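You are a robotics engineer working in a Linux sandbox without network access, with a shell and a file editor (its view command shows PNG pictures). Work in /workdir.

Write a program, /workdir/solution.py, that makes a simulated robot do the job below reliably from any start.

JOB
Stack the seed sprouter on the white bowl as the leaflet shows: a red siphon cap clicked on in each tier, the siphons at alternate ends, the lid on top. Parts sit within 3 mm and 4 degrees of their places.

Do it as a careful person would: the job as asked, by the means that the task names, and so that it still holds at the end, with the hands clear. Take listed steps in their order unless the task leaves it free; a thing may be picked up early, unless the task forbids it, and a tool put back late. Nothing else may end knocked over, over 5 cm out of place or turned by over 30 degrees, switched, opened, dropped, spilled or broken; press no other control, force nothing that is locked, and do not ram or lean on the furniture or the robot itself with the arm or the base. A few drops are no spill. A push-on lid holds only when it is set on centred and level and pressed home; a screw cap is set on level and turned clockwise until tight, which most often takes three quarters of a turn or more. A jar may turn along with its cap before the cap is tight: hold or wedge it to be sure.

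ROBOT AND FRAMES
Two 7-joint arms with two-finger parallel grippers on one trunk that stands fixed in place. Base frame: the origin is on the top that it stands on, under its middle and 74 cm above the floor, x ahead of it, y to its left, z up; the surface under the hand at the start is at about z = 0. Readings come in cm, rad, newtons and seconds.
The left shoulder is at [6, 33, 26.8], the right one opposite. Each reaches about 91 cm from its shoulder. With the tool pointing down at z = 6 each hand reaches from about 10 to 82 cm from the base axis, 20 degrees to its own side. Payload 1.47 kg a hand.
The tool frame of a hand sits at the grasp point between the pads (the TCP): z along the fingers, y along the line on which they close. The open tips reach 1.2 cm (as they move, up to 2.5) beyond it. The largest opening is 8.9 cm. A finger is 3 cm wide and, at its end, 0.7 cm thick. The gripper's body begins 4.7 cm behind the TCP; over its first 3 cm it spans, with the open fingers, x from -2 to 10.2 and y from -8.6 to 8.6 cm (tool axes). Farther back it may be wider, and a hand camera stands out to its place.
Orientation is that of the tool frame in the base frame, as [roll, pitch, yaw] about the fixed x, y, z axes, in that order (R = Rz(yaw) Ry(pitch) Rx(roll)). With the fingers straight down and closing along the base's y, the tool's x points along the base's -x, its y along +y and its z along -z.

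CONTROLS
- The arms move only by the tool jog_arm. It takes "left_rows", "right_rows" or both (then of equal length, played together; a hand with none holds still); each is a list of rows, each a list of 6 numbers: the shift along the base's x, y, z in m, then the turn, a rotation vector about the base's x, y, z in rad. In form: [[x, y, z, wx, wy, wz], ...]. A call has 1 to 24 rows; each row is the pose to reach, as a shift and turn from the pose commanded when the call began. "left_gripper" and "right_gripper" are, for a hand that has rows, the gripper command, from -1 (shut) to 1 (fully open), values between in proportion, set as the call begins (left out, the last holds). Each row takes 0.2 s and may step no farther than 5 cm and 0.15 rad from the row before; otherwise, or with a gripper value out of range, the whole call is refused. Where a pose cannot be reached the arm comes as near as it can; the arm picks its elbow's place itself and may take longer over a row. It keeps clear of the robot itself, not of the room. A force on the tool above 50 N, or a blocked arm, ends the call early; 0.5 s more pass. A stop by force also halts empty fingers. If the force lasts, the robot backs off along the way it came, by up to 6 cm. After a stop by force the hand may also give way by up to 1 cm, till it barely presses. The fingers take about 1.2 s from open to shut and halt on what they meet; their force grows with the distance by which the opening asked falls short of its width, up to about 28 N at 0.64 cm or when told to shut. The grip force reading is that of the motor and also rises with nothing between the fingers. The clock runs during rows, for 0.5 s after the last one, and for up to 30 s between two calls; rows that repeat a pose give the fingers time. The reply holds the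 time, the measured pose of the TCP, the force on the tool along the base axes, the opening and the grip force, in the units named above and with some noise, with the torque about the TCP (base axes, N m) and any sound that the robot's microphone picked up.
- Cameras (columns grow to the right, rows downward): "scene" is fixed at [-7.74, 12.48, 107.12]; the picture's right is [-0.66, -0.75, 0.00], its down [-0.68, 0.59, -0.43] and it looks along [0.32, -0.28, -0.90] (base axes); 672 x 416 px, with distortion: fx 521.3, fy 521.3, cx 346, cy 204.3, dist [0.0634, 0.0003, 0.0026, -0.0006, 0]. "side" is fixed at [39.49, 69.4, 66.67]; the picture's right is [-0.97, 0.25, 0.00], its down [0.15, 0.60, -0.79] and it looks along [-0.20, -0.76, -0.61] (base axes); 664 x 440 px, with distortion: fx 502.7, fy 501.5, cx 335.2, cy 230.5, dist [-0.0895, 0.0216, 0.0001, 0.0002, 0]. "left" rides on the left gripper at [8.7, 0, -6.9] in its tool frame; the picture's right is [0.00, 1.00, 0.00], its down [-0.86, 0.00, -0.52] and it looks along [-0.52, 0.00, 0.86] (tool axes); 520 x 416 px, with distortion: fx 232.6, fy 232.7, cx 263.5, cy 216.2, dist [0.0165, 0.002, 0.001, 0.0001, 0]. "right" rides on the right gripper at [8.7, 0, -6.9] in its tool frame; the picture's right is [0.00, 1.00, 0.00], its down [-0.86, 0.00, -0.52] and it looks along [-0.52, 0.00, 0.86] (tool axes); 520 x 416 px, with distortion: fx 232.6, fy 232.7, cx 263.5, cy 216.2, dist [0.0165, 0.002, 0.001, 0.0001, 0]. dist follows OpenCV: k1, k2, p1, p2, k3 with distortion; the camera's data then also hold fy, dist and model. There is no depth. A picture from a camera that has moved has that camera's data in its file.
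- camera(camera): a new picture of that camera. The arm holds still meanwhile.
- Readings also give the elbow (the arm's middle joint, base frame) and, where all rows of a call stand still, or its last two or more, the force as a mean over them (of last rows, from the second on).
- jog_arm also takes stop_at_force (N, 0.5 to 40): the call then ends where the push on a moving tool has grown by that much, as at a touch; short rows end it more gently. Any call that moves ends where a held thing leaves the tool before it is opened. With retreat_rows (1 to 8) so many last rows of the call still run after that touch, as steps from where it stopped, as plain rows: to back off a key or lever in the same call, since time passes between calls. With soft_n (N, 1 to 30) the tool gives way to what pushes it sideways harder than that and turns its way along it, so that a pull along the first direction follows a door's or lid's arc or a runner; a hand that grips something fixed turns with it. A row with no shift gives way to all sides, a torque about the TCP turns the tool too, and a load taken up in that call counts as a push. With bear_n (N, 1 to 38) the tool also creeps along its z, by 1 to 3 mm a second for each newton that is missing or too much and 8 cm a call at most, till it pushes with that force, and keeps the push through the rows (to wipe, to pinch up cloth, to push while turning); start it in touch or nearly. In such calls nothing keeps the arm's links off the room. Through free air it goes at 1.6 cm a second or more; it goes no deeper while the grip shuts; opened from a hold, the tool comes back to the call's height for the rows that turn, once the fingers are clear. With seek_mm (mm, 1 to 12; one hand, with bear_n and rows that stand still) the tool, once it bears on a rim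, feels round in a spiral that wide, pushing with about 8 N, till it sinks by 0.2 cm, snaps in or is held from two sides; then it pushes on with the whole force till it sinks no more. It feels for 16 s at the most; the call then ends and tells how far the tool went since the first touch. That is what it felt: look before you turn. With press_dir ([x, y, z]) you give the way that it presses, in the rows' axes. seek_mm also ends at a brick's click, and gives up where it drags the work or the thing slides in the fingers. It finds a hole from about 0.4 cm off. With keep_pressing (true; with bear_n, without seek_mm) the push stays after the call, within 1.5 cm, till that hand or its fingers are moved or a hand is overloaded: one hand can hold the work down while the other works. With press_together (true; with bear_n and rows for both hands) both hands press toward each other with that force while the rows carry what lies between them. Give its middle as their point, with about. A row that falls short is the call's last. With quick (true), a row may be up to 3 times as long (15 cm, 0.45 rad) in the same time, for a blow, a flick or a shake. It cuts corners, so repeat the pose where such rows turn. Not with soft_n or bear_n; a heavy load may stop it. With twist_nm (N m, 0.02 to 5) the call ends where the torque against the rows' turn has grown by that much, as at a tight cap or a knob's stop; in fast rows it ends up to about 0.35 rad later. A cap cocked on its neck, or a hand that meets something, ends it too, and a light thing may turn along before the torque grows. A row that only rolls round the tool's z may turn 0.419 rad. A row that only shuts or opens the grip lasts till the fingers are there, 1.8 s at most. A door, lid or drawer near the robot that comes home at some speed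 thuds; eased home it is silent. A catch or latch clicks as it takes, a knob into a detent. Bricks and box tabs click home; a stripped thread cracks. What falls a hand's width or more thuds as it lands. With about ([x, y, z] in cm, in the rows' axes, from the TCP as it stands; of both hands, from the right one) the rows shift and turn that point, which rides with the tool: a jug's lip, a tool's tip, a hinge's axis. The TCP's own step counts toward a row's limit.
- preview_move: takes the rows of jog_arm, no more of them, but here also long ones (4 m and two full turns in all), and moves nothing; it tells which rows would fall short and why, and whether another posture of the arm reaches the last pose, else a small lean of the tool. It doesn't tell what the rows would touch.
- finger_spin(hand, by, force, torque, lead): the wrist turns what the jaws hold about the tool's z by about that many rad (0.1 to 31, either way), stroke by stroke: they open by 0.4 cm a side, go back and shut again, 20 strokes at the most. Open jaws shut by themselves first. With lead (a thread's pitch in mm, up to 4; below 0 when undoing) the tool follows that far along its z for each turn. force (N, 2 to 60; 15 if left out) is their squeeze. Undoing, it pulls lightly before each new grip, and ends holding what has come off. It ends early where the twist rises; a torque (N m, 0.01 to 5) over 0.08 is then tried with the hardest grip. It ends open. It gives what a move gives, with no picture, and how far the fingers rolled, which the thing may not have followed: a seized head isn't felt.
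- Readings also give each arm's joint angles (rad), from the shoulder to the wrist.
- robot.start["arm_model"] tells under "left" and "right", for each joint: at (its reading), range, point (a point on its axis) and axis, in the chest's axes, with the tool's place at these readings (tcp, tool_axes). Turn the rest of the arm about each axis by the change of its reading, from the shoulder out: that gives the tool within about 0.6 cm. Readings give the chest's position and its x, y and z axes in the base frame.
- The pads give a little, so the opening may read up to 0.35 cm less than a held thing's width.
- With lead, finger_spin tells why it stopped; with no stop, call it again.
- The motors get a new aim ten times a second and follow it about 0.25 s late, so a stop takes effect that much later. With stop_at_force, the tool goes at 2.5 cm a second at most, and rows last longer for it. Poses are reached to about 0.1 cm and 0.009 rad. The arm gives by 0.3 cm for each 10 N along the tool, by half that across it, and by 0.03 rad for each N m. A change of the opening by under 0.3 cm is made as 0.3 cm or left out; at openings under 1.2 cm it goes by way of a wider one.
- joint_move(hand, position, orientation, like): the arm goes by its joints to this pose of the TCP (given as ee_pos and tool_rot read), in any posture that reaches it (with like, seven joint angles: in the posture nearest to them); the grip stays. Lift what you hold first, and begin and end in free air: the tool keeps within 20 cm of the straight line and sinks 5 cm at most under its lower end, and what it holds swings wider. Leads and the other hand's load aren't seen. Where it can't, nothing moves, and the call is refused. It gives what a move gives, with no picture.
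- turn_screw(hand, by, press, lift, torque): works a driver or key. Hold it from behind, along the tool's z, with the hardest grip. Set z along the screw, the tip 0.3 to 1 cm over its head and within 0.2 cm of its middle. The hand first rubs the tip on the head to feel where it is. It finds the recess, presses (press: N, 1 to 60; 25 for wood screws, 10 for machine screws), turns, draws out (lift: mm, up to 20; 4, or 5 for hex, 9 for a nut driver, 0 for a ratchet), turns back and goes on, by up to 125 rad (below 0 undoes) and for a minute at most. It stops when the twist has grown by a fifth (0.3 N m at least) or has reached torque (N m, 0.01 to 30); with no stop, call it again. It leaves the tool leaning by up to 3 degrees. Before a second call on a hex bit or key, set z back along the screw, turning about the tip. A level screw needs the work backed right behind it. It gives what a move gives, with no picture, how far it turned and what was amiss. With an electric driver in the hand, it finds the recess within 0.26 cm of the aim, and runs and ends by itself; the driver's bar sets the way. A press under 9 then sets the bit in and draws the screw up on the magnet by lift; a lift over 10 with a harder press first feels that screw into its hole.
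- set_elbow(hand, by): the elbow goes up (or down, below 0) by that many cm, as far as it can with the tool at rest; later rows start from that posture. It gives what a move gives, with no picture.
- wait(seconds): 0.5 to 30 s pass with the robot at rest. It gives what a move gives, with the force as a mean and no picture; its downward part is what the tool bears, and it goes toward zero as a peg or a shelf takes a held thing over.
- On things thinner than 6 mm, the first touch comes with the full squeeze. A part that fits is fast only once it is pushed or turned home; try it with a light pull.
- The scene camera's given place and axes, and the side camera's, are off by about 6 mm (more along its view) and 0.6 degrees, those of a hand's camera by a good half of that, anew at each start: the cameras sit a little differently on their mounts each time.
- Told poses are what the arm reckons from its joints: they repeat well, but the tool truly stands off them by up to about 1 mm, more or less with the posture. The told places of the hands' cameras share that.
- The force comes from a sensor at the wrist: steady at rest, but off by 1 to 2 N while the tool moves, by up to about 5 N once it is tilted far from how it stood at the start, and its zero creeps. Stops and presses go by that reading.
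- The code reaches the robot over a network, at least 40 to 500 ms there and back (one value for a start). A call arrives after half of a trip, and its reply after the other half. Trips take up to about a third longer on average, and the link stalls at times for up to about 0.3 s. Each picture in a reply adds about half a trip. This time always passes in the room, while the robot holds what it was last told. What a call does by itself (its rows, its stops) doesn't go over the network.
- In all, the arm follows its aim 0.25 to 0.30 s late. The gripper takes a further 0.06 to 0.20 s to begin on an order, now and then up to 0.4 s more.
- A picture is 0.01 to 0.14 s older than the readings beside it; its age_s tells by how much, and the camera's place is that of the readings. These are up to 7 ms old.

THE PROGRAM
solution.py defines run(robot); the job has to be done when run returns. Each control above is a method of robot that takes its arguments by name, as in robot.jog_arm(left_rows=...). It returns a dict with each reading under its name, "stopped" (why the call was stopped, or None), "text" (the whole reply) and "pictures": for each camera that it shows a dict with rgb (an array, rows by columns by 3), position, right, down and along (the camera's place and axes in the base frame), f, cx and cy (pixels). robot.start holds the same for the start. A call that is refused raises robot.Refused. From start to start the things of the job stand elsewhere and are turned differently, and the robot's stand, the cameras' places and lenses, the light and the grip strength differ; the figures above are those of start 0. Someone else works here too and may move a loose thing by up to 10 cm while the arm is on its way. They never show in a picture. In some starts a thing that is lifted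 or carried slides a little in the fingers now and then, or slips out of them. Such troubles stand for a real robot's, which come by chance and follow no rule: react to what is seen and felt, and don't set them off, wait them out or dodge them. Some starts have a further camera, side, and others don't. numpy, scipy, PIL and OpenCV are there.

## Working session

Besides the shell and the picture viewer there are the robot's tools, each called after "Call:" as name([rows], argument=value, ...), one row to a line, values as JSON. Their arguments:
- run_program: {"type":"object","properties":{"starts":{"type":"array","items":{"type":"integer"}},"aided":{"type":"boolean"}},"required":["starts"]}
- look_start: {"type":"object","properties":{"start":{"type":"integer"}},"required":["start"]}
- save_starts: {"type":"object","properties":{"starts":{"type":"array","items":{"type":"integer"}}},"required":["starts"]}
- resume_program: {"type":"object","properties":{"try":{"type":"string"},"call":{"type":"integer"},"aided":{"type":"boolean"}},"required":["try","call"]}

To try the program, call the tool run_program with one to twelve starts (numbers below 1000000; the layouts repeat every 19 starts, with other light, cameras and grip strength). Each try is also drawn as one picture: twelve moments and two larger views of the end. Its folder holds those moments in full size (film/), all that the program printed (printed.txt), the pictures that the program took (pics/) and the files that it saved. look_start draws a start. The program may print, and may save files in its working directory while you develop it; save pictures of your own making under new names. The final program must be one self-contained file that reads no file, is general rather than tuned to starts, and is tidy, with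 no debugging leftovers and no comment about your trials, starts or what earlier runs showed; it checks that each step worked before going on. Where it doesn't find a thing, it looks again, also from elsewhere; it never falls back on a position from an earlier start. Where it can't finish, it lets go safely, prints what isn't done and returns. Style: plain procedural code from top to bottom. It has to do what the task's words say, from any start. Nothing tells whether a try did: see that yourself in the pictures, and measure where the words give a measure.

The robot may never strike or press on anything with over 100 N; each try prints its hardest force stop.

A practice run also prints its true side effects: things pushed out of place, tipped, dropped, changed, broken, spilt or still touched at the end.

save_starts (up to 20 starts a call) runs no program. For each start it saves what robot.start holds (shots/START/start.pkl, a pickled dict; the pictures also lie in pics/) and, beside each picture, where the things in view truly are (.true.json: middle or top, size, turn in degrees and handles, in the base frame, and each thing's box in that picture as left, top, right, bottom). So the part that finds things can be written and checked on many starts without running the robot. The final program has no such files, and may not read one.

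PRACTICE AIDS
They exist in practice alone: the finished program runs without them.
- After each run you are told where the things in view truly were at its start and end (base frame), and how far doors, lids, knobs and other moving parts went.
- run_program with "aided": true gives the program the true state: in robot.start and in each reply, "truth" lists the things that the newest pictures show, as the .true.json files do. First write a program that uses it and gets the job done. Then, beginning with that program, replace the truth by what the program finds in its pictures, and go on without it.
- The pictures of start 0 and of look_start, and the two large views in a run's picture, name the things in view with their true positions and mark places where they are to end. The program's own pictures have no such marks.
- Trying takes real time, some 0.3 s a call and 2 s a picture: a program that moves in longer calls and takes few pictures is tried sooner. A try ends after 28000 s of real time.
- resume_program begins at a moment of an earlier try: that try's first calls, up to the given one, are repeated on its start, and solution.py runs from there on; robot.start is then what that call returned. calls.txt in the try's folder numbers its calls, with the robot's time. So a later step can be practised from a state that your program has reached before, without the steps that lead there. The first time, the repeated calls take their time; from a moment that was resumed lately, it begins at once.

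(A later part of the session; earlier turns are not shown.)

```bash
cd /workdir && cat src/e_handle.py
```

```text
# ---------------------------------------------------------------- taking and putting down

def holding(hand):
    load = state["load"][hand]
    return load is not None and HELD_GAP[load["kind"]][0] < opening(hand) < HELD_GAP[load["kind"]][1]


def tool_for(item, load):
    """The tool pose at which a thing that sits so in the hand has this pose."""
    R = item["R"] @ load["R"].T
    return item["p"] - R @ load["p"], R


def grip(item, p, R, gap, cost=0.0):
    """The option of taking a thing, and nothing with it, at this tool pose; one that is like a failed grip costs more."""
    between = ground_grid(-1.4, 1.5, -gap / 2, gap / 2, 0.2, tip_reach(gap) - 0.2) @ R.T + p
    if any(distance_to(near, between).min() < 0 for near in obstacles([item]) if np.linalg.norm(near["p"] - p) < 13):
        cost = np.inf
    for place, axes, blocked_at in state["failed"]:
        if np.linalg.norm(place - item["p"]) < 2.0:
            alike = abs(axes[:, 1] @ R[:, 1]) > 0.9
            if blocked_at is None:
                cost += alike * (1.0 + 1.5 * (angle_between(axes, R) < 15))
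            elif lowest(p, R, gap) < blocked_at + 0.05:
                cost += 3.0 + 3.0 * alike
    load = in_tool(p, R, item)
    return {"cost": cost, "load": load, "gap": gap, "route": [(p, R), hover_over(p, R, gap, load)]}


def forget(item):
    state["tiers"] = [tier for tier in state["tiers"] if tier is not item]
    state["caps"] = [cap for cap in state["caps"] if cap is not item]
    state["lid"] = None if state["lid"] is item else state["lid"]


def squared(load):
    """How a thing sits in the hand once the pads have drawn it to their middle and turned it flat to them."""
    R = load["R"]
    if load["kind"] == "tier":
        k = np.abs(R[1, :2]).argmax()
        normal = R[:, k] * np.sign(R[1, k])
        touched, twist = -np.sign(load["p"][1]) * normal * ([HALF_LENGTH, HALF_WIDTH][k] - WALL / 2), np.cross(normal, [0, 1, 0])
    else:
        touched = R[:, 2] * (load["kind"] == "lid")
        twist = np.cross(R[:, 2], unit(R[:, 2] * ([0, 1, 0] if abs(R[1, 2]) > 0.7 else [1, 0, 1])))
    rotation = Rotation.from_rotvec(twist).as_matrix()
    return thing(load["kind"], (load["p"] + touched) * [1, 0, 1] - rotation @ touched, rotation @ R)


def firmness(middle, axis):
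    """How well the pads cover a cap with this middle and axis in the tool frame, from 0 to 1."""
    points = middle[..., None, :] + np.linspace(-CAP_HALF, CAP_HALF, 23)[:, None] * axis
    by_ends = 0.5 * (abs(axis[1]) > 0.7)
    depth = np.minimum(PAD_HALF - np.abs(points[..., 0]), tip_reach(2 * CAP_RADIUS) + by_ends - points[..., 2])
    return np.clip(depth / 0.4, 0, 1).mean(-1)


def take(item, plan):
    """From the pose over a thing: go down, shut the fingers on it and lift it."""
    hand = plan["hand"]
    p, R = tool_for(item, plan["load"])
    short = lower(hand, p, R) if settle(hand, np.r_[p[:2], pose(hand)[0][2]], R) else 9.0
    now = in_tool(*pose(hand), item)
    blocked = short > 0.3 and not (item["kind"] == "cap" and short < 1.2 and firmness(now["p"], now["R"][:, 2]) > 0.14)
    blocked_at = lowest(*pose(hand), opening(hand)) if blocked else None
    if short > 0.08:
        rise(hand, 0.1)
    if not blocked:
        set_gap(hand, 0)
        state["load"][hand] = squared(in_tool(*pose(hand), item))
        log("   shut", opening(hand), force(hand), state["load"][hand]["p"])
    if holding(hand):
        forget(item)
        state["taken"] = item
        rise(hand, 1.0, pace=0.3)
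        come_clear(hand)
    else:
        state["failed"].append((item["p"], R, blocked_at))
    return holding(hand)


def clicked():
    return "snap" in state["heard"] or "click" in state["heard"]


def press(hand, newtons):
    """Press down harder and harder, easing off any side load, till a click is heard or this force is reached."""
    zero, way = force(hand), [np.zeros(3)]
    for _ in range(16):
        push = force(hand) - zero
        if clicked() or push[2] > newtons - 1:
            break
        shift = np.r_[np.clip(0.02 * push[:2], -0.15, 0.15), -np.clip(0.03 * (newtons - push[2]), 0.06, 0.2)]
        if call("jog_arm", **{hand + "_rows": [np.r_[shift / 100, 0, 0, 0].tolist()] * 2})["stopped"]:
            return
        way.append(way[-1] + shift)
        log("   press", pose(hand)[0], force(hand), state["heard"])
    call("jog_arm", **{hand + "_rows": [np.r_[(step - way[-1]) / 100, 0, 0, 0].tolist() for step in way[::-1]]})


def let_go(hand):
    """Open the fingers a little and draw them straight up."""
    state["load"][hand] = None
    set_gap(hand, max(opening(hand) + 1.0, OPEN_GAP["tier"]))
    rise(hand, 3.5, pace=1.0)


def free_places(kind, spare=()):
    """The places where tiers or the lid once stood, and where there is room for such a thing now."""
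    points = corners(kind) * [1, 1, 0] * (2.5 if kind == "cap" else 1) + UP
    return [place for place in state["places"] if (kind != "cap" or place["kind"] == "tier")
            and all(distance_to(item, placed(place, points)).min() > 0.2 for item in obstacles(spare))]


def put_back(hand):
    """Set down what a hand still holds, as it stood before, on a free place."""
    load = state["load"][hand]
    if holding(hand):
        come_clear(hand)
        options = []
        for place in free_places(load["kind"]):
            for yaw in range(0, 360, 30 if load["kind"] == "cap" else 180):
                if load["kind"] == "cap":
                    R = turn("z", yaw) @ state["taken"]["R"]
                    goal = thing("cap", place["p"] + UP * cap_height(R[2, 2]), R)
                else:
                    goal = thing(load["kind"], place["p"] + UP * DEPTH[load["kind"]], place["R"] @ turn("z", yaw))
                p, R = tool_for(goal, load)
                options.append({"cost": np.linalg.norm(p - pose(hand)[0]) / 30,
                                "route": [(p, R), hover_over(p, R, opening(hand), load)]})
        plan = choose(hand, options, opening(hand), load)
        if plan:
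            travel(plan)
        for _ in range(8):
            p, R = pose(hand)
            if not holding(hand) or jog(hand, p - UP * 4, pace=0.2, stop_at_force=3.5):
                break
    if load is not None:
        let_go(hand)


def check_load(hand, view):
    """See how the held thing sits in the fingers now; it may have slid.

    Of a cap, one picture cannot tell which way it slid, so one that did counts as not held well.
    """
    item, frame = held(hand), pose(hand)
    kind = item["kind"]
    doubt = np.array(SLIDE[kind])
    view = hide({**view, "free": view["near"]}, [state["leaflet"]] * (kind == "lid"))
    seen = fit([view], item, doubt, (6, 3, 2, 2), kind == "cap", frame)
    if kind == "cap":
        log("   cap in hand", in_tool(*frame, seen)["p"] - state["load"][hand]["p"], "found", seen["found"], off_truth(item))
        return seen["found"] > 0.5 and np.linalg.norm(seen["p"] - item["p"]) < 0.3
    if seen["found"] < 0.85:
        slides = [np.array([x, 0, z, 0, pitch, 0]) for x in np.arange(-1.6, 1.7, 0.2) for z in np.arange(-0.6, 1.7, 0.3)
                  for pitch in np.arange(-0.21, 0.22, 0.035)]
        again = fit([view], moved(item, best_change(view, item, slides, frame, False), frame), doubt, frame=frame)
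        seen = again if again["found"] > seen["found"] + 0.05 else seen
    log("   in hand", in_tool(*frame, seen)["p"], "shift", in_tool(*frame, seen)["p"] - state["load"][hand]["p"], "turn", np.degrees(Rotation.from_matrix(frame[1].T @ seen["R"] @ item["R"].T @ frame[1]).as_rotvec()), "found", seen["found"], seen["spread"], off_truth(seen))
    if well_seen(seen):
        state["load"][hand] = in_tool(*frame, seen)
    return well_seen(seen)


def look_pose(R, load):
    """Where, with these tool axes, the camera sees the stack's rim past what the hand holds."""
    top = stack_top()
    ahead, aside = unit(R[:, 0] * [1, 1, 0]), unit(R[:, 1] * [1, 1, 0])
    length, width = np.abs(np.array([ahead, aside]) @ top["R"][:, :2]) @ [HALF_LENGTH, HALF_WIDTH]
    offset = {"tier": (length - 1.5) * ahead + (width - 1.5) * np.sign(load["p"][1]) * aside + UP * 15,
              "cap": (length - 1.5) * ahead + UP * 15, "lid": 2.0 * ahead + UP * 21}[load["kind"]]
    return top["p"] + offset - R @ CAMERA_PLACE, R


def seats(kind):
    """The ways in which the next thing of this kind may sit on the stack."""
    top = stack_top()
    if kind == "tier":
        return [tier_seat(state["level"])]
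    if kind == "lid":
        return [thing("lid", top["p"] + UP * LID_PLATE, top["R"] @ turn("z", yaw)) for yaw in (0, 180)]
    return [thing("cap", placed(top, SPIGOT + UP * CAP_HALF), top["R"] @ turn("z", yaw)) for yaw in range(0, 360, 15)]


def seat_options(load):
    """Routes from a seat on the stack up to the pose for looking at it, for a thing that sits so in the hand."""
    options = []
    for way, seat in enumerate(seats(load["kind"])):
        p, R = tool_for(seat, load)
        askew = abs(R[:, 1] @ stack_top()["R"][:, 0]) if load["kind"] == "cap" else 0.0
        if askew < 0.3:
            options.append({"cost": 4 * askew, "way": way, "route": [(p, R), (p + UP * 4, R), look_pose(R, load)]})
    return options


def bring_to_stack(hand):
    """Carry the held thing to just over its seat, measuring both on the way; gives the seat, or None."""
    load = state["load"][hand]
    for _ in range(3):
        plan = choose(hand, seat_options(load), opening(hand))
        before = stack_top()["p"]
        if not (plan and travel(plan) and holding(hand) and find_stack(hide(take_picture(hand), [held(hand)]))):
            return None
        if np.linalg.norm(stack_top()["p"] - before) < 1.5:
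            break
    seat = seats(load["kind"])[plan["way"]]
    for _ in range(3):
        p, R = tool_for(seat, state["load"][hand])
        over = p + UP * (4.2 if load["kind"] == "cap" else 2.6)
        if jog(hand, np.r_[p[:2], max(pose(hand)[0][2] - 2, over[2])], R, pace=1.2) or not settle(hand, over, R):
            return None
        if not (holding(hand) and check_load(hand, take_picture(hand))):
            return None
        if np.linalg.norm(tool_for(seat, state["load"][hand])[0] - p) < 0.3:
            return seat
    return None


# ---------------------------------------------------------------- tiers and lid

def tray_grips(item):
    """Ways to hold the lid by its knob, or to pinch a tier's wall; the tool leans only where it has to.

    Best is a long side, 2 cm behind its middle: then the camera looks down inside the front wall and sees a clean rim.
    """
    if item["kind"] == "lid":
        tip, leans = tip_reach(2 * KNOB_RADIUS), (0, 20, -20, 35, -35)
        spots = [(min(abs(swing) / 10, 6), UP * 0.35, yaw + swing) for yaw in (90, -90) for swing in (0, 15, -15, 45, -45, 90)]
    else:
        tip, leans = tip_reach(WALL), (0, 25, -25)
        spots = [(cost, [-ahead * way, side * (HALF_WIDTH - WALL / 2), -2.0], 90 - 90 * way)
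                 for ahead, cost in ((2, 0), (4, 1.5), (0, 2), (-2, 2), (-4, 3)) for side in (1, -1) for way in (1, -1)]
        spots += [(3.5, [WALL / 2 - HALF_LENGTH, 0, -2.0], yaw) for yaw in (90, -90)]
    options = []
    for lean in leans:
        for cost, spot, yaw in spots:
            R = tool_axes(yaw, lean)
            p = spot + UP * PAD_HALF * abs(R[2, 0]) - tip * R[:, 2]
            options.append(grip(item, placed(item, p), item["R"] @ R, OPEN_GAP[item["kind"]], cost + abs(lean) / 4))
    return options


def tray_plan(item, hand):
    """The best grip with which this hand can take a tier or the lid; with one that cannot seat it, it is only moved."""
    options = tray_grips(item)
    onward = [(k, seat["route"]) for k, option in enumerate(options) for seat in seat_options(option["load"])]
    costs = best_postures(hand, [route for _, route in onward], 1.0, None, [item], -0.5)[0]
    for k, option in enumerate(options):
        option["cost"] += busy_penalty(hand) + min([DETOUR] + [cost for (owner, _), cost in zip(onward, costs) if owner == k])
    return choose(hand, options, OPEN_GAP[item["kind"]], spare=[item])


def take_tray(item):
    """Pick up a tier or the lid, unless it has been moved since it was inspected; gives the hand that holds it."""
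    for _ in range(3):
        plan = cheapest(tray_plan(item, hand) for hand in HANDS) if inspect_tray(item) else None
        log("  grip", plan and (plan["hand"], plan["cost"], plan["load"]["p"], plan["posture"]))
        if plan is None or not travel(plan):
            break
        set_gap(plan["hand"], plan["gap"])
        before = dict(item)
        shift = measure_tray(take_picture(plan["hand"]), item)
        if shift is not None and shift < 0.5 and angle_between(item["R"], before["R"]) < 4:
            item.update(before)
            if tilt_of(item["R"]) < 2 and item["p"][2] < BOARD + DEPTH[item["kind"]] + 0.5 and plan["cost"] < DETOUR:
                state["places"].append({**item, "p": item["p"] - UP * DEPTH[item["kind"]]})
            return plan["hand"] if take(item, plan) else None
    return None


def nest(hand):
    """Lower the held tier or lid till its foot is inside the rim below, and let go of it.

    Each foot has a little play, which is used to draw the stack plumb over the bowl.
    """
    for nudge in NUDGES:
        seat = bring_to_stack(hand)
        if seat is None:
            return False
        p, R = tool_for(seat, state["load"][hand])
        aim_at = p + [*nudge, 0]
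        settle(hand, aim_at + UP * 1.3, R)
        short = lower(hand, aim_at - UP * 0.4, R) - 0.4 if holding(hand) else 0.0
        log("  nest", short, state["read"][hand + "_ft_torque"])
        if not holding(hand):
            return False
        if -0.3 < short < 0.33:
            settle(hand, p + [*0.8 * (state["plumb"] - seat["p"][:2]), short], R)
            log("  pull", state["plumb"] - seat["p"][:2], pose(hand)[0] - p, force(hand))
            let_go(hand)
            return True
        rise(hand, 3.0)
    return False


def on_stack(kind, view):
    """The tier or lid that lies on the stack, if one does, and whether it is seated there."""
    seat = seats(kind)[0]
    seen = fit([view], seat, (1, 1, 0.5, 0.05, 0.05, 0.1), rim_only=True)
    if not well_seen(seen, 0.8):
        rough = find_trays([view], kind, seat["p"][2], box_round(seat, 7), 1)[0]
        again = fit([view], same_way(rough, seat), (2, 2, 1.5, 0.2, 0.2, 0.2), (20, 12, 6, 3, 2, 2))
        seen = again if again["found"] > seen["found"] + 0.05 else seen
    off = in_tool(seat["p"], seat["R"], seen)
    log("  on stack", kind, off["p"], "yaw", yaw_of(off["R"]), "tilt", tilt_of(seen["R"]), "found", seen["found"], seen["spread"], off_truth(seen))
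    if not well_seen(seen) or off["p"][2] < -2.0:
        return None, False
    seated = abs(off["p"][2]) < 0.25 and tilt_of(seen["R"]) < 1.6 and np.linalg.norm(off["p"][:2]) < 1.0
    return seen, seated and (kind == "lid" or spigot_votes(view, seen) > -1)


def check_top(kind, attempt, hands=HANDS):
    """Look whether the next tier, or the lid, sits on the stack as it should; one that does not is noted as loose."""
    view = look_down(seats(kind)[0]["p"], 18, hands) or look_down(seats(kind)[0]["p"], 18)
    seen, seated = on_stack(kind, view) if view else (None, False)
    if seated and kind == "lid":
        log("  lid off plumb", seen["p"][:2] - state["plumb"])
        seated = np.linalg.norm(seen["p"][:2] - state["plumb"]) < 0.22 + 0.05 * attempt
    state["astray"] = None if seated else seen
    if view and seen is None:
        find_stack(view)
    if seated and kind == "tier":
        state["level"] += 1
        note_stack(seen)
    return seated


def stack_tier(attempt):
    """Stack the next tier; the one nearest to the caps goes first, which makes room for handling them."""
    caps = np.mean([cap["p"] for cap in state["caps"]] or [np.zeros(3)], axis=0)
    tiers = sorted(state["tiers"], key=lambda tier: np.linalg.norm(tier["p"] - caps))
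    hand = take_tray(state["astray"] or tiers[attempt // 2 % len(tiers)]) if tiers else None
    return hand is not None and nest(hand) and check_top("tier", attempt, [hand])


def close_lid(attempt):
    hand = take_tray(state["lid"]) if state["lid"] else None
    return hand is not None and nest(hand) and check_top("lid", attempt, [hand])
```

```bash
cd /workdir && cat src/f_caps.py
```

```text
# ---------------------------------------------------------------- caps

def cap_height(upward):
    """How high a cap's middle is over its lowest point, given the upward part of its axis."""
    return CAP_RADIUS * np.sqrt(max(1 - upward ** 2, 0)) + CAP_HALF * abs(upward)


def pad_place(axis, leans, aside=0.0, step=0.0):
    """Where in the tool frame to hold a cap so that the finger tips stay off the table, or a step in it, at both leans.

    Also gives how firm that hold is, from 0 to 1.
    """
    tip = tip_reach(2 * CAP_RADIUS)
    x, z = np.meshgrid(np.arange(-2, 2.01, 0.05), tip + np.arange(-1.2, 1.2, 0.05))
    middle = np.stack([x, 0 * x, z], -1).reshape(-1, 3)
    firm = firmness(middle, axis) - (0.3 if aside else 0.02) * np.abs(middle[:, 0] - aside)
    for lean, spare in zip(leans, (0.12 + step, -0.05)):
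        up = tool_axes(0, lean)[2]
        firm[tip * up[2] - PAD_HALF * abs(up[0]) - middle @ up + cap_height(axis @ up) < spare] = -1
    return middle[firm.argmax()], firm.max()


def upright_lean(axis):
    """The lean of the tool at which a cap with this axis in the tool frame stands upright."""
    return np.degrees(np.arctan2(axis[0], -axis[2]))


def turning_grips(cap):
    """Ways to take a cap across its side in order to stand it up, or to turn it halfway there."""
    axis = cap["R"][:, 2]
    heading = heading_of(axis)
    options, holds = [], {}
    for lean in LEANS:
        for yaw in range(0, 360, 30) if abs(axis[2]) > 0.96 else (heading, heading + 180):
            R = tool_axes(yaw, lean)
            standing = upright_lean(axis @ R)
            for cost, then in ((0, round(standing)), (4, round(wrap(standing + 90))), (4, round(wrap(standing - 90)))):
                for aside in (0.0, 0.9, -0.9) if lean == then == 0 else (0.0,):
                    if min(LEANS) <= then <= max(LEANS):
                        key = (lean, then, aside, round(standing))
                        holds[key] = holds.get(key) or pad_place(axis @ R, (lean, then), aside)
                        middle, firm = holds[key]
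                        if firm > 0.15:
                            extra = 1 - firm + 2 * abs(aside) + max(-30 - min(lean, then), 0) / 20
                            options.append({**grip(cap, cap["p"] - R @ middle, R, OPEN_GAP["cap"], cost + extra), "then": then})
    return options


def carrying_grips(cap):
    """Ways to take a cap anyhow, best across its side or its ends, only to lay it down in a better place."""
    axis = cap["R"][:, 2]
    heading = heading_of(axis)
    options = []
    for lean in LEANS:
        middle = pad_place(np.array([0.0, 1.0, 0.0]), (lean, lean))[0]
        for swing in range(0, 360, 15):
            R = tool_axes(heading + swing, lean)
            across = abs(axis @ R[:, 1])
            cost = abs(lean) / 40 + 8 * across * np.sqrt(max(1 - across ** 2, 0)) + 5.5
            # A cap that lies against something is taken by the edge of the pads.
            for aside in (0, 0.9, -0.9, 1.3, -1.3) if lean == 0 else -np.sign(lean) * np.arange(0, 2.5, 0.3):
                p = cap["p"] - R @ middle + aside * turn("z", heading + swing)[:, 0]
                firm = firmness((cap["p"] - p) @ R, axis @ R)
                if firm > 0.15 or aside == 0:
                    options.append({**grip(cap, p, R, 3.7, cost + (aside != 0) * (1 + abs(aside) + 3 * (1 - firm))), "then": lean})
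    # Next to a board's edge the finger tips have to stay above the board.
    for lean in (0, -15, 15, -30, 30) if cap["p"][2] < cap_height(axis[2]) + BOARD / 2 else ():
        for yaw in range(0, 360, 30) if abs(axis[2]) > 0.96 else (heading + 90, heading - 90):
            R = tool_axes(yaw, lean)
            middle, firm = pad_place(axis @ R, (lean, lean), step=BOARD)
            if firm > 0.15:
                options.append({**grip(cap, cap["p"] - R @ middle, R, 3.7, 7.0 + abs(lean) / 15 - firm), "then": lean})
    return options


def set_down_plan(hand, load, lean, cap, spots):
    """On which of these spots to set a cap down at this lean: near to where it is, and if it lies, handy to stand up."""
    axis = tool_axes(0, lean) @ load["R"][:, 2]
    swing = heading_of(axis) if abs(axis[2]) < 0.7 else 0.0
    options = []
    for place, heading, onward in spots:
        R = tool_axes(heading - swing, lean)
        p = place + UP * cap_height(axis[2]) - R @ load["p"]
        cost = np.linalg.norm((place - cap["p"])[:2]) / 20 + (0 if axis[2] > 0.7 else onward if axis[2] > -0.7 else 10)
        options.append({"cost": cost, "route": [(p, R), hover_over(p, R, OPEN_GAP["cap"], load, LOW_HEIGHT)]})
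    return choose(hand, options, OPEN_GAP["cap"], spare=[cap])


def cap_spots(cap):
    """Free places and headings to lay a cap on, each with what it then costs to stand the cap up."""
    spots = [(place["p"], heading, 0.0) for place in free_places("cap", [cap]) or state["places"][:1]
             for heading in range(0, 360, 30)]
    lying = [thing("cap", place + UP * CAP_RADIUS, turn("z", heading) @ turn("y", 90)) for place, heading, _ in spots]
    costs = np.full(len(spots), DETOUR)
    for option in turning_grips(lying[0]) if spots else ():
        poses = [tool_for(goal, option["load"]) for goal in lying]
        routes = [[(p, R), hover_over(p, R, option["gap"], option["load"])] for p, R in poses]
        for hand in HANDS if abs(upright_lean(option["load"]["R"][:, 2]) - option["then"]) < 1 else ():
            down = set_down_plan(hand, option["load"], option["then"], cap, spots)
            if down:
                costs = np.minimum(costs, best_postures(hand, routes, 3.5, None, [cap], -0.5)[0] + down["cost"] + 0.6)
    return [(place, heading, cost) for (place, heading, _), cost in zip(spots, costs)]


def regrasp_plan(cap):
    """The best way to take a cap and set it down nearer to upright."""
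    options = [option for option in turning_grips(cap) + carrying_grips(cap) if option["cost"] < np.inf]
    spots, best = cap_spots(cap), None
    for hand in HANDS if options else ():
        costs, postures = best_postures(hand, [option["route"] for option in options], 3.5, None, [cap], -0.5)
        costs += [option["cost"] + busy_penalty(hand) for option in options]
        onward = {}
        for k in np.argsort(costs):
            if costs[k] + 0.3 > (best["cost"] if best else 1e3):
                break
            option, load = options[k], squared(options[k]["load"])
            key = (option["then"], *np.round(load["R"][:, 2], 1))
            if key not in onward:
                onward[key] = set_down_plan(hand, load, option["then"], cap, spots)
            if onward[key]:
                cost = costs[k] + onward[key]["cost"]
                best = cheapest([best, {**option, "cost": cost, "hand": hand, "posture": postures[k], "spots": spots}])
    return best


def direct_plan(cap, hand):
    """The best way for this hand to take an upright cap from above and bring it to its spigot."""
    if cap["R"][2, 2] < 0.96 or not cap["sure"]:
        return None
    p = cap["p"] + UP * (tip_reach(2 * CAP_RADIUS) - 0.2)
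    options = [grip(cap, p, tool_axes(yaw), OPEN_GAP["cap"], busy_penalty(hand)) for yaw in range(0, 360, 15)]
    onward = choose(hand, seat_options(options[0]["load"]), 2 * CAP_RADIUS, spare=[cap])
    plan = choose(hand, options, OPEN_GAP["cap"], spare=[cap]) if onward else None
    return plan and {**plan, "cost": plan["cost"] + onward["cost"]}


def take_cap(cap, plan):
    """Go over a cap, see that it is still there, and pick it up."""
    hand = plan["hand"]
    if not travel(plan):
        return False
    set_gap(hand, plan["gap"])
    seen = fit([take_picture(hand)], cap, (0.2, 0.2, 0.08, 0.002, 0.002, 0.03), (8, 4, 2, 2), frame=(cap["p"], np.eye(3)))
    log("   cap from hover", seen["p"] - cap["p"], "found", seen["found"], off_truth(seen))
    if seen["found"] < 0.45 or np.linalg.norm(seen["p"] - cap["p"]) > 0.7:
        state["failed"].append((cap["p"], pose(hand)[1], None))
        return False
    cap.update(p=seen["p"], R=seen["R"])
    return take(cap, plan)


def set_cap_down(hand, lean, spots):
    """Set the held cap down on a free place at this lean of the tool; gives the cap as it should then be."""
    plan = set_down_plan(hand, state["load"][hand], lean, held(hand), spots)
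    if not (plan and travel(plan) and holding(hand)):
        return None
    p, R = plan["route"][0]
    short = lower(hand, p - UP * 0.6, R, touch=3.0) - 0.6
    log("  set down", short, opening(hand))
    if not holding(hand) or short > 1.0:
        return None
    rise(hand, 0.05)
    cap = held(hand)
    let_go(hand)
    state["caps"].append(cap)
    return cap


def set_on_spigot(hand):
    """Slip the held cap over the top tier's spigot and let go of it there."""
    state["heard"] = ""
    for nudge in NUDGES:
        seat = bring_to_stack(hand)
        if seat is None:
            break
        seat["p"][:2] += nudge
        p, R = tool_for(seat, state["load"][hand])
        settle(hand, p + UP * 3.0, R)
        if holding(hand) and not jog(hand, p + UP * 1.7, R, pace=0.15, stop_at_force=3.5):
            lower(hand, p - UP * 0.4, R)
        log("  cap touch", pose(hand)[0] - p, force(hand))
        # A cap that has only brushed the spigot slides on at the next push.
        if holding(hand) and 0.6 < pose(hand)[0][2] - p[2] < 1.7:
            lower(hand, p - UP * 0.2, R, touch=5.0)
            log("  cap again", pose(hand)[0] - p, force(hand))
        if not holding(hand):
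            break
        if pose(hand)[0][2] - p[2] < 0.75:
            let_go(hand)
            return True
        rise(hand, 3.0)
    return False


def cap_in_tier(view):
    """The cap that a picture shows in the top tier, if any, and whether it is on the spigot."""
    top = stack_top()
    for spot in red_spots(view, top["p"][2] - 1.8):
        where = (spot["p"] - top["p"]) @ top["R"]
        if across_outline(where) < 0:
            log("  cap in tier", where, spot["area"])
            return thing("cap", spot["p"], np.eye(3)), np.linalg.norm((where - SPIGOT)[:2]) < 0.45
    return None, False


def check_cap():
    """Look for a cap in the top tier, from other sides too, since glare can hide its red; a loose one is noted."""
    for shift in ((0, 0, 0), (0, 7, 0), (0, -7, 0), (0, 0, 10)):
        view = look_down(placed(stack_top(), np.array(shift)), 18)
        if view and find_stack(view):
            cap, state["capped"] = cap_in_tier(view)
            state["astray"] = None if state["capped"] else cap
            if cap:
                return state["capped"]
    return False


def press_cap():
    """Press the cap on the spigot with the shut finger tips till it clicks home."""
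    tips = thing("cap", UP * (tip_reach(0) + CAP_HALF), tool_axes(0))
    plan = cheapest(choose(hand, [{**option, "cost": option["cost"] + busy_penalty(hand)} for option in seat_options(tips)], 0.0)
                    for hand in HANDS)
    view = look(plan)
    if not (view and find_stack(view)):
        return
    cap, on_spigot = cap_in_tier(view)
    if on_spigot or cap is None:
        hand = plan["hand"]
        set_gap(hand, 0)
        p, R = tool_for(seats("cap")[plan["way"]], tips)
        if settle(hand, p + UP * 2.0, R) and 0.1 < lower(hand, p - UP * 0.5, R) < 1.4:
            press(hand, 46)
        rise(hand, 5.0, pace=0.8)


def bring_cap(cap):
    """Take a cap, set it down and take it again till it stands upright in the hand; then set it on the spigot."""
    hands = HANDS
    for _ in range(5):
        if cap is None or not inspect_cap(cap, hands):
            break
        plan = cheapest(direct_plan(cap, hand) for hand in HANDS) or regrasp_plan(cap)
        log("  cap plan", plan and (plan["hand"], round(plan["cost"], 2), plan.get("then"), plan["load"]["p"], plan["load"]["R"][:, 2], plan["posture"]))
        if plan is None or not take_cap(cap, plan):
            break
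        if "then" not in plan:
            return set_on_spigot(plan["hand"])
        cap, hands = set_cap_down(plan["hand"], plan["then"], plan["spots"]), [plan["hand"]]
    return False


def fit_siphon(attempt):
    """Set a cap on the top tier's spigot and click it home."""
    caps = sorted(state["caps"], key=lambda cap: np.linalg.norm(cap["p"] - stack_top()["p"]))
    if caps and not state["capped"]:
        state["capped"] = bring_cap(state["astray"] or caps[attempt // 3 % len(caps)])
    if state["capped"] and not clicked():
        press_cap()
    if not (state["capped"] and clicked() and check_cap()):
        return False
    state.update(clicked=state["clicked"] + 1, capped=False, heard="")
    return True
```

Call:
run_program(starts=[142,147,148,149,150,151,152,153,154,155,156,157])

```text
start 142: the program ran to its end; ended at 863 s after 647 calls; force stops 0; side effects: none; picture: runs/030_start142/film.png
truly, at the start (base frame, cm): drip bowl middle [33.0, -4.8, 2.4], turned -54.0 degrees; sprouting tier middle [36.6, 12.5, 2.9], turned -2.0 degrees; sprouting tier middle [45.4, 27.3, 2.9], turned 72.0 degrees; sprouting tier middle [39.9, -22.8, 2.9], turned 0.0 degrees; sprouter lid middle [37.8, -40.4, 2.4], turned -156.0 degrees; siphon cap middle [29.7, -20.1, 1.8], turned -38.0 degrees; siphon cap middle [30.0, -28.4, 1.8], turned 63.0 degrees; siphon cap middle [19.0, -36.2, 0.9], turned -165.0 degrees; sprouter leaflet middle [61.3, -8.2, 13.3], turned -88.0 degrees; tray board middle [36.8, 19.1, 0.5], turned -92.0 degrees; siphon board middle [36.9, -29.4, 0.5], turned -90.0 degrees
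truly, at the end (base frame, cm): drip bowl middle [33.0, -4.8, 2.4], turned -54.0 degrees; sprouting tier middle [40.4, -27.6, 3.4], turned 96.0 degrees; sprouting tier middle [45.4, 27.3, 2.9], turned 72.0 degrees; sprouting tier middle [33.0, -4.8, 6.2], turned -54.0 degrees; sprouter lid middle [37.8, -40.4, 2.4], turned -156.0 degrees; siphon cap middle [35.9, -8.7, 6.1], turned 163.0 degrees; siphon cap middle [39.9, -22.8, 2.9], turned 41.0 degrees; siphon cap middle [19.0, -36.2, 0.9], turned -165.0 degrees; siphon board middle [36.9, -29.4, 0.5], turned -90.0 degrees; tray board middle [36.8, 19.1, 0.5], turned -92.0 degrees
Not done: the cap of tier 2, tier 3, the cap of tier 3, the lid.
cpu 29.0

start 147: the program ran to its end; ended at 878 s after 497 calls; force stops 0; side effects: none; picture: runs/030_start147/film.png
truly, at the start (base frame, cm): drip bowl middle [27.2, -4.8, 2.4], turned 41.0 degrees; sprouting tier middle [33.1, 12.8, 2.9], turned -3.0 degrees; sprouting tier middle [31.9, 30.9, 2.9], turned 8.0 degrees; sprouting tier middle [36.6, -23.0, 2.9], turned 94.0 degrees; sprouter lid middle [39.6, -42.8, 2.3], turned 134.0 degrees; siphon cap middle [25.2, -24.3, 1.8], turned -7.0 degrees; siphon cap middle [22.7, -29.4, 2.0], turned -90.0 degrees; siphon cap middle [24.2, -37.5, 1.8], turned 52.0 degrees; sprouter leaflet middle [56.0, -4.6, 13.3], turned -90.0 degrees; siphon board middle [31.9, -29.4, 0.5], turned -90.0 degrees; tray board middle [33.5, 19.3, 0.5], turned -93.0 degrees
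truly, at the end (base frame, cm): drip bowl middle [27.2, -4.8, 2.4], turned 41.0 degrees; sprouting tier middle [27.1, -4.8, 9.6], turned -139.0 degrees; sprouting tier middle [27.1, -4.8, 13.0], turned 41.0 degrees; sprouting tier middle [27.2, -4.8, 6.2], turned 40.0 degrees; sprouter lid middle [27.0, -4.7, 15.9], turned -140.0 degrees; siphon cap middle [30.9, -1.7, 6.1], turned -44.0 degrees; siphon cap middle [23.5, -7.9, 9.5], turned -116.0 degrees; siphon cap middle [30.7, -1.6, 12.9], turned 96.0 degrees; siphon board middle [31.9, -29.4, 0.5], turned -90.0 degrees; tray board middle [33.5, 19.4, 0.5], turned -93.0 degrees; sprouter leaflet middle [56.0, -4.6, 13.3], turned -90.0 degrees
The sprouter is stacked.
cpu 13.1

start 148: the program ran to its end; ended at 980 s after 672 calls; force stops 0; side effects: none; picture: runs/030_start148/film.png
truly, at the start (base frame, cm): drip bowl middle [29.4, 4.6, 2.4], turned -94.0 degrees; sprouting tier middle [27.5, 20.8, 2.9], turned -177.0 degrees; sprouting tier middle [27.9, 41.4, 2.9], turned 46.0 degrees; sprouting tier middle [34.1, -13.7, 2.9], turned -7.0 degrees; sprouter lid middle [34.5, -29.4, 2.4], turned -30.0 degrees; siphon cap middle [23.0, -7.8, 1.8], turned -33.0 degrees; siphon cap middle [22.9, -15.8, 1.8], turned -128.0 degrees; siphon cap middle [17.0, -21.2, 0.9], turned -83.0 degrees; sprouter leaflet middle [57.8, 3.6, 13.3], turned -89.0 degrees; siphon board middle [30.4, -19.9, 0.5], turned -97.0 degrees; tray board middle [29.9, 31.1, 0.5], turned -89.0 degrees
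truly, at the end (base frame, cm): drip bowl middle [29.4, 4.6, 2.4], turned -94.0 degrees; sprouting tier middle [29.4, 4.5, 9.6], turned 86.0 degrees; sprouting tier middle [29.4, 4.4, 13.0], turned -94.0 degrees; sprouting tier middle [29.5, 4.6, 6.2], turned -94.0 degrees; sprouter lid middle [29.4, 4.5, 15.9], turned 85.0 degrees; siphon cap middle [29.1, -0.2, 6.1], turned 2.0 degrees; siphon cap middle [29.8, 9.2, 9.5], turned 53.0 degrees; siphon cap middle [29.0, -0.3, 12.9], turned 139.0 degrees; tray board middle [29.9, 31.1, 0.5], turned -89.0 degrees; siphon board middle [30.4, -19.9, 0.5], turned -97.0 degrees
The sprouter is stacked.
cpu 27.5

start 149: the program ran to its end; ended at 702 s after 483 calls; force stops 0; side effects: none; picture: runs/030_start149/film.png
truly, at the start (base frame, cm): drip bowl middle [35.8, -2.3, 2.4], turned -109.0 degrees; sprouting tier middle [39.3, 16.0, 2.9], turned -1.0 degrees; sprouting tier middle [41.8, 34.0, 2.9], turned 63.0 degrees; sprouting tier middle [41.0, -20.0, 2.9], turned -2.0 degrees; sprouter lid middle [42.7, -37.4, 2.4], turned -151.0 degrees; siphon cap middle [29.0, -14.1, 1.8], turned -174.0 degrees; siphon cap middle [28.6, -26.2, 2.0], turned -92.0 degrees; siphon cap middle [28.5, -30.3, 1.8], turned -5.0 degrees; siphon board middle [37.8, -26.5, 0.5], turned -92.0 degrees; sprouter leaflet middle [61.9, -0.8, 13.3], turned -90.0 degrees; tray board middle [39.4, 22.6, 0.5], turned -91.0 degrees
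truly, at the end (base frame, cm): drip bowl middle [35.8, -2.3, 2.4], turned -109.0 degrees; sprouting tier middle [35.8, -2.2, 9.6], turned 71.0 degrees; sprouting tier middle [35.8, -2.3, 13.0], turned -109.0 degrees; sprouting tier middle [35.8, -2.2, 6.2], turned -109.0 degrees; sprouter lid middle [35.7, -2.3, 15.9], turned -109.0 degrees; siphon cap middle [34.3, -6.8, 6.1], turned 20.0 degrees; siphon cap middle [37.4, 2.3, 9.5], turned -82.0 degrees; siphon cap middle [34.2, -6.8, 12.9], turned -43.0 degrees; siphon board middle [37.8, -26.5, 0.5], turned -92.0 degrees; tray board middle [39.4, 22.6, 0.5], turned -91.0 degrees
The sprouter is stacked.
cpu 15.0

start 150: the program ran to its end; ended at 743 s after 562 calls; force stops 0; side effects: none; picture: runs/030_start150/film.png
truly, at the start (base frame, cm): drip bowl middle [34.1, 2.1, 2.4], turned -145.0 degrees; sprouting tier middle [32.4, 21.4, 2.9], turned 160.0 degrees; sprouting tier middle [38.2, 36.2, 2.9], turned -11.0 degrees; sprouting tier middle [35.2, -16.6, 2.9], turned 0.0 degrees; sprouter lid middle [35.7, -32.5, 2.4], turned 146.0 degrees; siphon cap middle [23.2, -11.9, 1.8], turned 41.0 degrees; siphon cap middle [23.0, -23.3, 2.0], turned -90.0 degrees; siphon cap middle [15.0, -27.2, 0.9], turned -174.0 degrees; sprouter leaflet middle [57.5, 4.8, 13.3], turned -90.0 degrees; siphon board middle [32.2, -23.3, 0.5], turned -90.0 degrees; tray board middle [32.5, 25.8, 0.5], turned -97.0 degrees
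truly, at the end (base frame, cm): drip bowl middle [34.1, 2.1, 2.4], turned -145.0 degrees; sprouting tier middle [34.0, 1.9, 9.6], turned 35.0 degrees; sprouting tier middle [34.0, 2.0, 13.0], turned -145.0 degrees; sprouting tier middle [34.1, 2.0, 6.2], turned -145.0 degrees; sprouter lid middle [34.1, 2.0, 15.9], turned -145.0 degrees; siphon cap middle [30.1, -0.7, 6.1], turned -121.0 degrees; siphon cap middle [38.0, 4.7, 9.5], turned -131.0 degrees; siphon cap middle [30.1, -0.8, 12.9], turned 62.0 degrees; tray board middle [32.5, 25.8, 0.5], turned -97.0 degrees; siphon board middle [32.2, -23.3, 0.5], turned -90.0 degrees
LEANT 363 the left forearm leant on something, up to 44 N
LEANT 364 the left forearm leant on something, up to 7 N
LEANT 365 the left forearm leant on something, up to 6 N
The sprouter is stacked.
cpu 20.6

start 151: the program ran to its end; ended at 819 s after 604 calls; force stops 0; side effects: none; picture: runs/030_start151/film.png
truly, at the start (base frame, cm): drip bowl middle [24.8, 7.6, 2.4], turned 94.0 degrees; sprouting tier middle [27.0, 24.6, 2.9], turned -11.0 degrees; sprouting tier middle [29.5, 37.5, 2.9], turned -11.0 degrees; sprouting tier middle [29.9, -12.8, 2.9], turned 0.0 degrees; sprouter lid middle [29.9, -26.0, 2.4], turned 0.0 degrees; siphon cap middle [17.9, -10.3, 1.8], turned -173.0 degrees; siphon cap middle [17.7, -19.4, 2.0], turned -90.0 degrees; siphon cap middle [11.4, -21.1, 0.9], turned -89.0 degrees; sprouter leaflet middle [52.6, 9.9, 13.3], turned -90.0 degrees; siphon board middle [26.9, -19.4, 0.5], turned -90.0 degrees; tray board middle [28.3, 31.0, 0.5], turned -101.0 degrees
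truly, at the end (base frame, cm): drip bowl middle [24.8, 7.6, 2.4], turned 94.0 degrees; sprouting tier middle [24.8, 7.6, 9.6], turned -86.0 degrees; sprouting tier middle [24.9, 7.6, 13.0], turned 94.0 degrees; sprouting tier middle [24.8, 7.5, 6.2], turned 94.0 degrees; sprouter lid middle [24.9, 7.5, 15.9], turned 93.0 degrees; siphon cap middle [24.5, 12.3, 6.1], turned 159.0 degrees; siphon cap middle [25.2, 2.8, 9.5], turned -117.0 degrees; siphon cap middle [24.6, 12.4, 12.9], turned 46.0 degrees; tray board middle [28.3, 31.0, 0.5], turned -101.0 degrees; siphon board middle [26.9, -19.4, 0.5], turned -90.0 degrees; sprouter leaflet middle [52.6, 9.9, 13.3], turned -90.0 degrees
The sprouter is stacked.
cpu 17.9

start 152: the program ran to its end; ended at 1124 s after 780 calls; force stops 0; side effects: none; picture: runs/030_start152/film.png
truly, at the start (base frame, cm): drip bowl middle [23.4, -9.1, 2.4], turned -172.0 degrees; sprouting tier middle [25.7, 9.5, 2.9], turned -138.0 degrees; sprouting tier middle [34.5, 24.0, 2.9], turned -13.0 degrees; sprouting tier middle [29.9, -27.8, 2.9], turned 0.0 degrees; sprouter lid middle [36.8, -45.2, 2.4], turned -164.0 degrees; siphon cap middle [17.7, -28.4, 2.0], turned -90.0 degrees; siphon cap middle [19.1, -32.2, 1.8], turned 22.0 degrees; siphon cap middle [16.7, -36.2, 1.8], turned 101.0 degrees; sprouter leaflet middle [51.9, -10.0, 13.3], turned -93.0 degrees; siphon board middle [26.9, -34.4, 0.5], turned -90.0 degrees; tray board middle [27.7, 14.5, 0.5], turned -102.0 degrees
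truly, at the end (base frame, cm): drip bowl middle [23.4, -9.1, 2.4], turned -172.0 degrees; sprouting tier middle [23.5, -9.0, 9.6], turned 8.0 degrees; sprouting tier middle [23.4, -9.0, 13.0], turned -172.0 degrees; sprouting tier middle [23.5, -9.1, 6.2], turned -172.0 degrees; sprouter lid middle [23.4, -9.0, 15.9], turned -172.0 degrees; siphon cap middle [18.6, -9.6, 12.9], turned -8.0 degrees; siphon board middle [26.9, -34.4, 0.5], turned -90.0 degrees; sprouter leaflet middle [51.9, -10.0, 13.3], turned -93.0 degrees; tray board middle [27.7, 14.5, 0.5], turned -102.0 degrees
The sprouter is stacked.
cpu 30.2

start 153: the program ran to its end; ended at 679 s after 478 calls; force stops 0; side effects: none; picture: runs/030_start153/film.png
truly, at the start (base frame, cm): drip bowl middle [32.2, 5.1, 2.4], turned -122.0 degrees; sprouting tier middle [34.6, 23.4, 2.9], turned -3.0 degrees; sprouting tier middle [35.3, 36.6, 2.9], turned -3.0 degrees; sprouting tier middle [34.9, -12.8, 2.9], turned 0.0 degrees; sprouter lid middle [40.2, -32.7, 2.3], turned 108.0 degrees; siphon cap middle [22.9, -10.2, 1.8], turned -130.0 degrees; siphon cap middle [22.7, -19.4, 2.0], turned -90.0 degrees; siphon cap middle [26.9, -23.8, 1.8], turned -1.0 degrees; tray board middle [35.0, 30.0, 0.5], turned -93.0 degrees; siphon board middle [31.9, -19.4, 0.5], turned -90.0 degrees; sprouter leaflet middle [57.8, 2.4, 13.3], turned -88.0 degrees
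truly, at the end (base frame, cm): drip bowl middle [32.3, 5.1, 2.4], turned -122.0 degrees; sprouting tier middle [32.4, 5.0, 9.6], turned 58.0 degrees; sprouting tier middle [32.3, 5.1, 13.0], turned -122.0 degrees; sprouting tier middle [32.3, 5.1, 6.2], turned -122.0 degrees; sprouter lid middle [32.2, 5.0, 15.9], turned -122.0 degrees; siphon cap middle [29.8, 1.0, 6.1], turned 34.0 degrees; siphon cap middle [35.0, 9.1, 9.5], turned -108.0 degrees; siphon cap middle [29.8, 1.0, 12.9], turned -127.0 degrees; tray board middle [35.0, 30.0, 0.5], turned -93.0 degrees; siphon board middle [31.9, -19.4, 0.5], turned -90.0 degrees
The sprouter is stacked.
cpu 14.6

start 154: the program ran to its end; ended at 980 s after 704 calls; force stops 0; side effects: none; picture: runs/030_start154/film.png
truly, at the start (base frame, cm): drip bowl middle [40.4, -4.9, 2.4], turned 72.0 degrees; sprouting tier middle [36.6, 13.7, 2.9], turned 0.0 degrees; sprouting tier middle [32.2, 28.8, 2.9], turned 46.0 degrees; sprouting tier middle [39.9, -22.8, 2.9], turned 0.0 degrees; sprouter lid middle [43.1, -39.7, 2.4], turned 108.0 degrees; siphon cap middle [29.3, -24.1, 1.8], turned 12.0 degrees; siphon cap middle [28.1, -32.4, 1.8], turned -153.0 degrees; siphon cap middle [22.7, -35.8, 1.1], turned -156.0 degrees; siphon board middle [36.9, -29.4, 0.5], turned -90.0 degrees; tray board middle [36.6, 20.3, 0.5], turned -90.0 degrees; sprouter leaflet middle [62.0, -8.0, 13.3], turned -88.0 degrees
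truly, at the end (base frame, cm): drip bowl middle [33.4, -3.8, 2.4], turned 72.0 degrees; sprouting tier middle [33.5, -3.7, 9.6], turned -107.0 degrees; sprouting tier middle [33.4, -3.8, 13.0], turned 73.0 degrees; sprouting tier middle [33.5, -3.7, 6.2], turned 72.0 degrees; sprouter lid middle [33.5, -3.8, 15.9], turned -107.0 degrees; siphon cap middle [34.9, 0.8, 6.1], turned 66.0 degrees; siphon cap middle [32.0, -8.3, 9.5], turned -58.0 degrees; siphon cap middle [34.8, 0.8, 12.9], turned -20.0 degrees; siphon board middle [36.9, -29.4, 0.5], turned -90.0 degrees; tray board middle [36.6, 20.3, 0.5], turned -90.0 degrees
The sprouter is stacked.
cpu 30.3

start 155: the program ran to its end; ended at 993 s after 600 calls; force stops 0; side effects: none; picture: runs/030_start155/film.png
truly, at the start (base frame, cm): drip bowl middle [38.8, -7.0, 2.4], turned -170.0 degrees; sprouting tier middle [34.8, 10.2, 2.9], turned -8.0 degrees; sprouting tier middle [37.0, 30.9, 2.9], turned -105.0 degrees; sprouting tier middle [39.9, -22.8, 2.9], turned 0.0 degrees; sprouter lid middle [43.2, -41.3, 2.4], turned -57.0 degrees; siphon cap middle [29.0, -20.5, 1.8], turned 62.0 degrees; siphon cap middle [27.7, -29.4, 2.0], turned -90.0 degrees; siphon cap middle [20.5, -35.3, 0.9], turned 68.0 degrees; sprouter leaflet middle [62.8, -2.1, 13.3], turned -90.0 degrees; tray board middle [37.8, 19.9, 0.5], turned -93.0 degrees; siphon board middle [36.9, -29.4, 0.5], turned -90.0 degrees
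truly, at the end (base frame, cm): drip bowl middle [38.8, -7.0, 2.4], turned -170.0 degrees; sprouting tier middle [38.8, -7.1, 9.6], turned 11.0 degrees; sprouting tier middle [38.8, -7.1, 13.0], turned -169.0 degrees; sprouting tier middle [38.8, -7.1, 6.2], turned -170.0 degrees; sprouter lid middle [38.8, -7.0, 15.9], turned 11.0 degrees; siphon cap middle [34.1, -7.9, 6.1], turned 5.0 degrees; siphon cap middle [43.5, -6.2, 9.5], turned -144.0 degrees; siphon cap middle [34.1, -8.0, 12.9], turned -64.0 degrees; siphon board middle [36.9, -29.4, 0.5], turned -90.0 degrees; tray board middle [37.8, 19.9, 0.5], turned -93.0 degrees
The sprouter is stacked.
cpu 22.2

start 156: the program ran to its end; ended at 821 s after 524 calls; force stops 0; side effects: none; picture: runs/030_start156/film.png
truly, at the start (base frame, cm): drip bowl middle [33.4, 5.2, 2.4], turned 113.0 degrees; sprouting tier middle [37.0, 22.6, 2.9], turned -2.0 degrees; sprouting tier middle [41.7, 40.7, 2.9], turned 73.0 degrees; sprouting tier middle [39.9, -12.8, 2.9], turned 0.0 degrees; sprouter lid middle [42.6, -28.3, 2.4], turned -82.0 degrees; siphon cap middle [27.6, -9.3, 1.8], turned -87.0 degrees; siphon cap middle [29.5, -17.8, 1.8], turned -26.0 degrees; siphon cap middle [23.1, -21.6, 1.1], turned -171.0 degrees; tray board middle [37.3, 29.2, 0.5], turned -92.0 degrees; sprouter leaflet middle [62.5, 13.1, 13.3], turned -92.0 degrees; siphon board middle [36.9, -19.4, 0.5], turned -90.0 degrees
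truly, at the end (base frame, cm): drip bowl middle [33.4, 5.1, 2.4], turned 113.0 degrees; sprouting tier middle [33.6, 5.1, 9.6], turned -67.0 degrees; sprouting tier middle [33.5, 5.0, 13.0], turned 113.0 degrees; sprouting tier middle [33.5, 5.1, 6.2], turned 113.0 degrees; sprouter lid middle [33.5, 5.1, 15.9], turned -67.0 degrees; siphon cap middle [31.7, 9.5, 6.1], turned 137.0 degrees; siphon cap middle [35.4, 0.6, 9.5], turned -68.0 degrees; siphon cap middle [31.7, 9.4, 12.9], turned -62.0 degrees; tray board middle [37.3, 29.2, 0.5], turned -92.0 degrees; siphon board middle [36.9, -19.4, 0.5], turned -90.0 degrees; sprouter leaflet middle [62.5, 13.1, 13.3], turned -92.0 degrees
The sprouter is stacked.
cpu 17.9

start 157: the program ran to its end; ended at 713 s after 447 calls; force stops 0; side effects: none; picture: runs/030_start157/film.png
truly, at the start (base frame, cm): drip bowl middle [36.8, 4.9, 2.4], turned -73.0 degrees; sprouting tier middle [33.8, 25.0, 2.9], turned 169.0 degrees; sprouting tier middle [44.7, 39.6, 2.9], turned 170.0 degrees; sprouting tier middle [39.9, -12.8, 2.9], turned 0.0 degrees; sprouter lid middle [42.4, -30.6, 2.4], turned 69.0 degrees; siphon cap middle [27.7, -13.4, 2.0], turned -90.0 degrees; siphon cap middle [30.8, -20.3, 1.8], turned 79.0 degrees; siphon cap middle [22.1, -29.7, 0.8], turned 57.0 degrees; siphon board middle [36.9, -19.4, 0.5], turned -90.0 degrees; sprouter leaflet middle [63.2, 1.0, 13.3], turned -91.0 degrees; tray board middle [39.0, 30.6, 0.5], turned -100.0 degrees
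truly, at the end (base frame, cm): drip bowl middle [36.8, 4.9, 2.4], turned -73.0 degrees; sprouting tier middle [36.8, 5.0, 9.6], turned 107.0 degrees; sprouting tier middle [36.8, 5.0, 13.0], turned -73.0 degrees; sprouting tier middle [36.8, 5.0, 6.2], turned -73.0 degrees; sprouter lid middle [36.8, 4.9, 15.9], turned 107.0 degrees; siphon cap middle [38.3, 0.4, 6.1], turned -52.0 degrees; siphon cap middle [35.4, 9.6, 9.5], turned 16.0 degrees; siphon cap middle [38.2, 0.4, 12.9], turned -171.0 degrees; tray board middle [39.0, 30.6, 0.5], turned -100.0 degrees; siphon board middle [36.9, -19.4, 0.5], turned -90.0 degrees
The sprouter is stacked.
cpu 12.1
```

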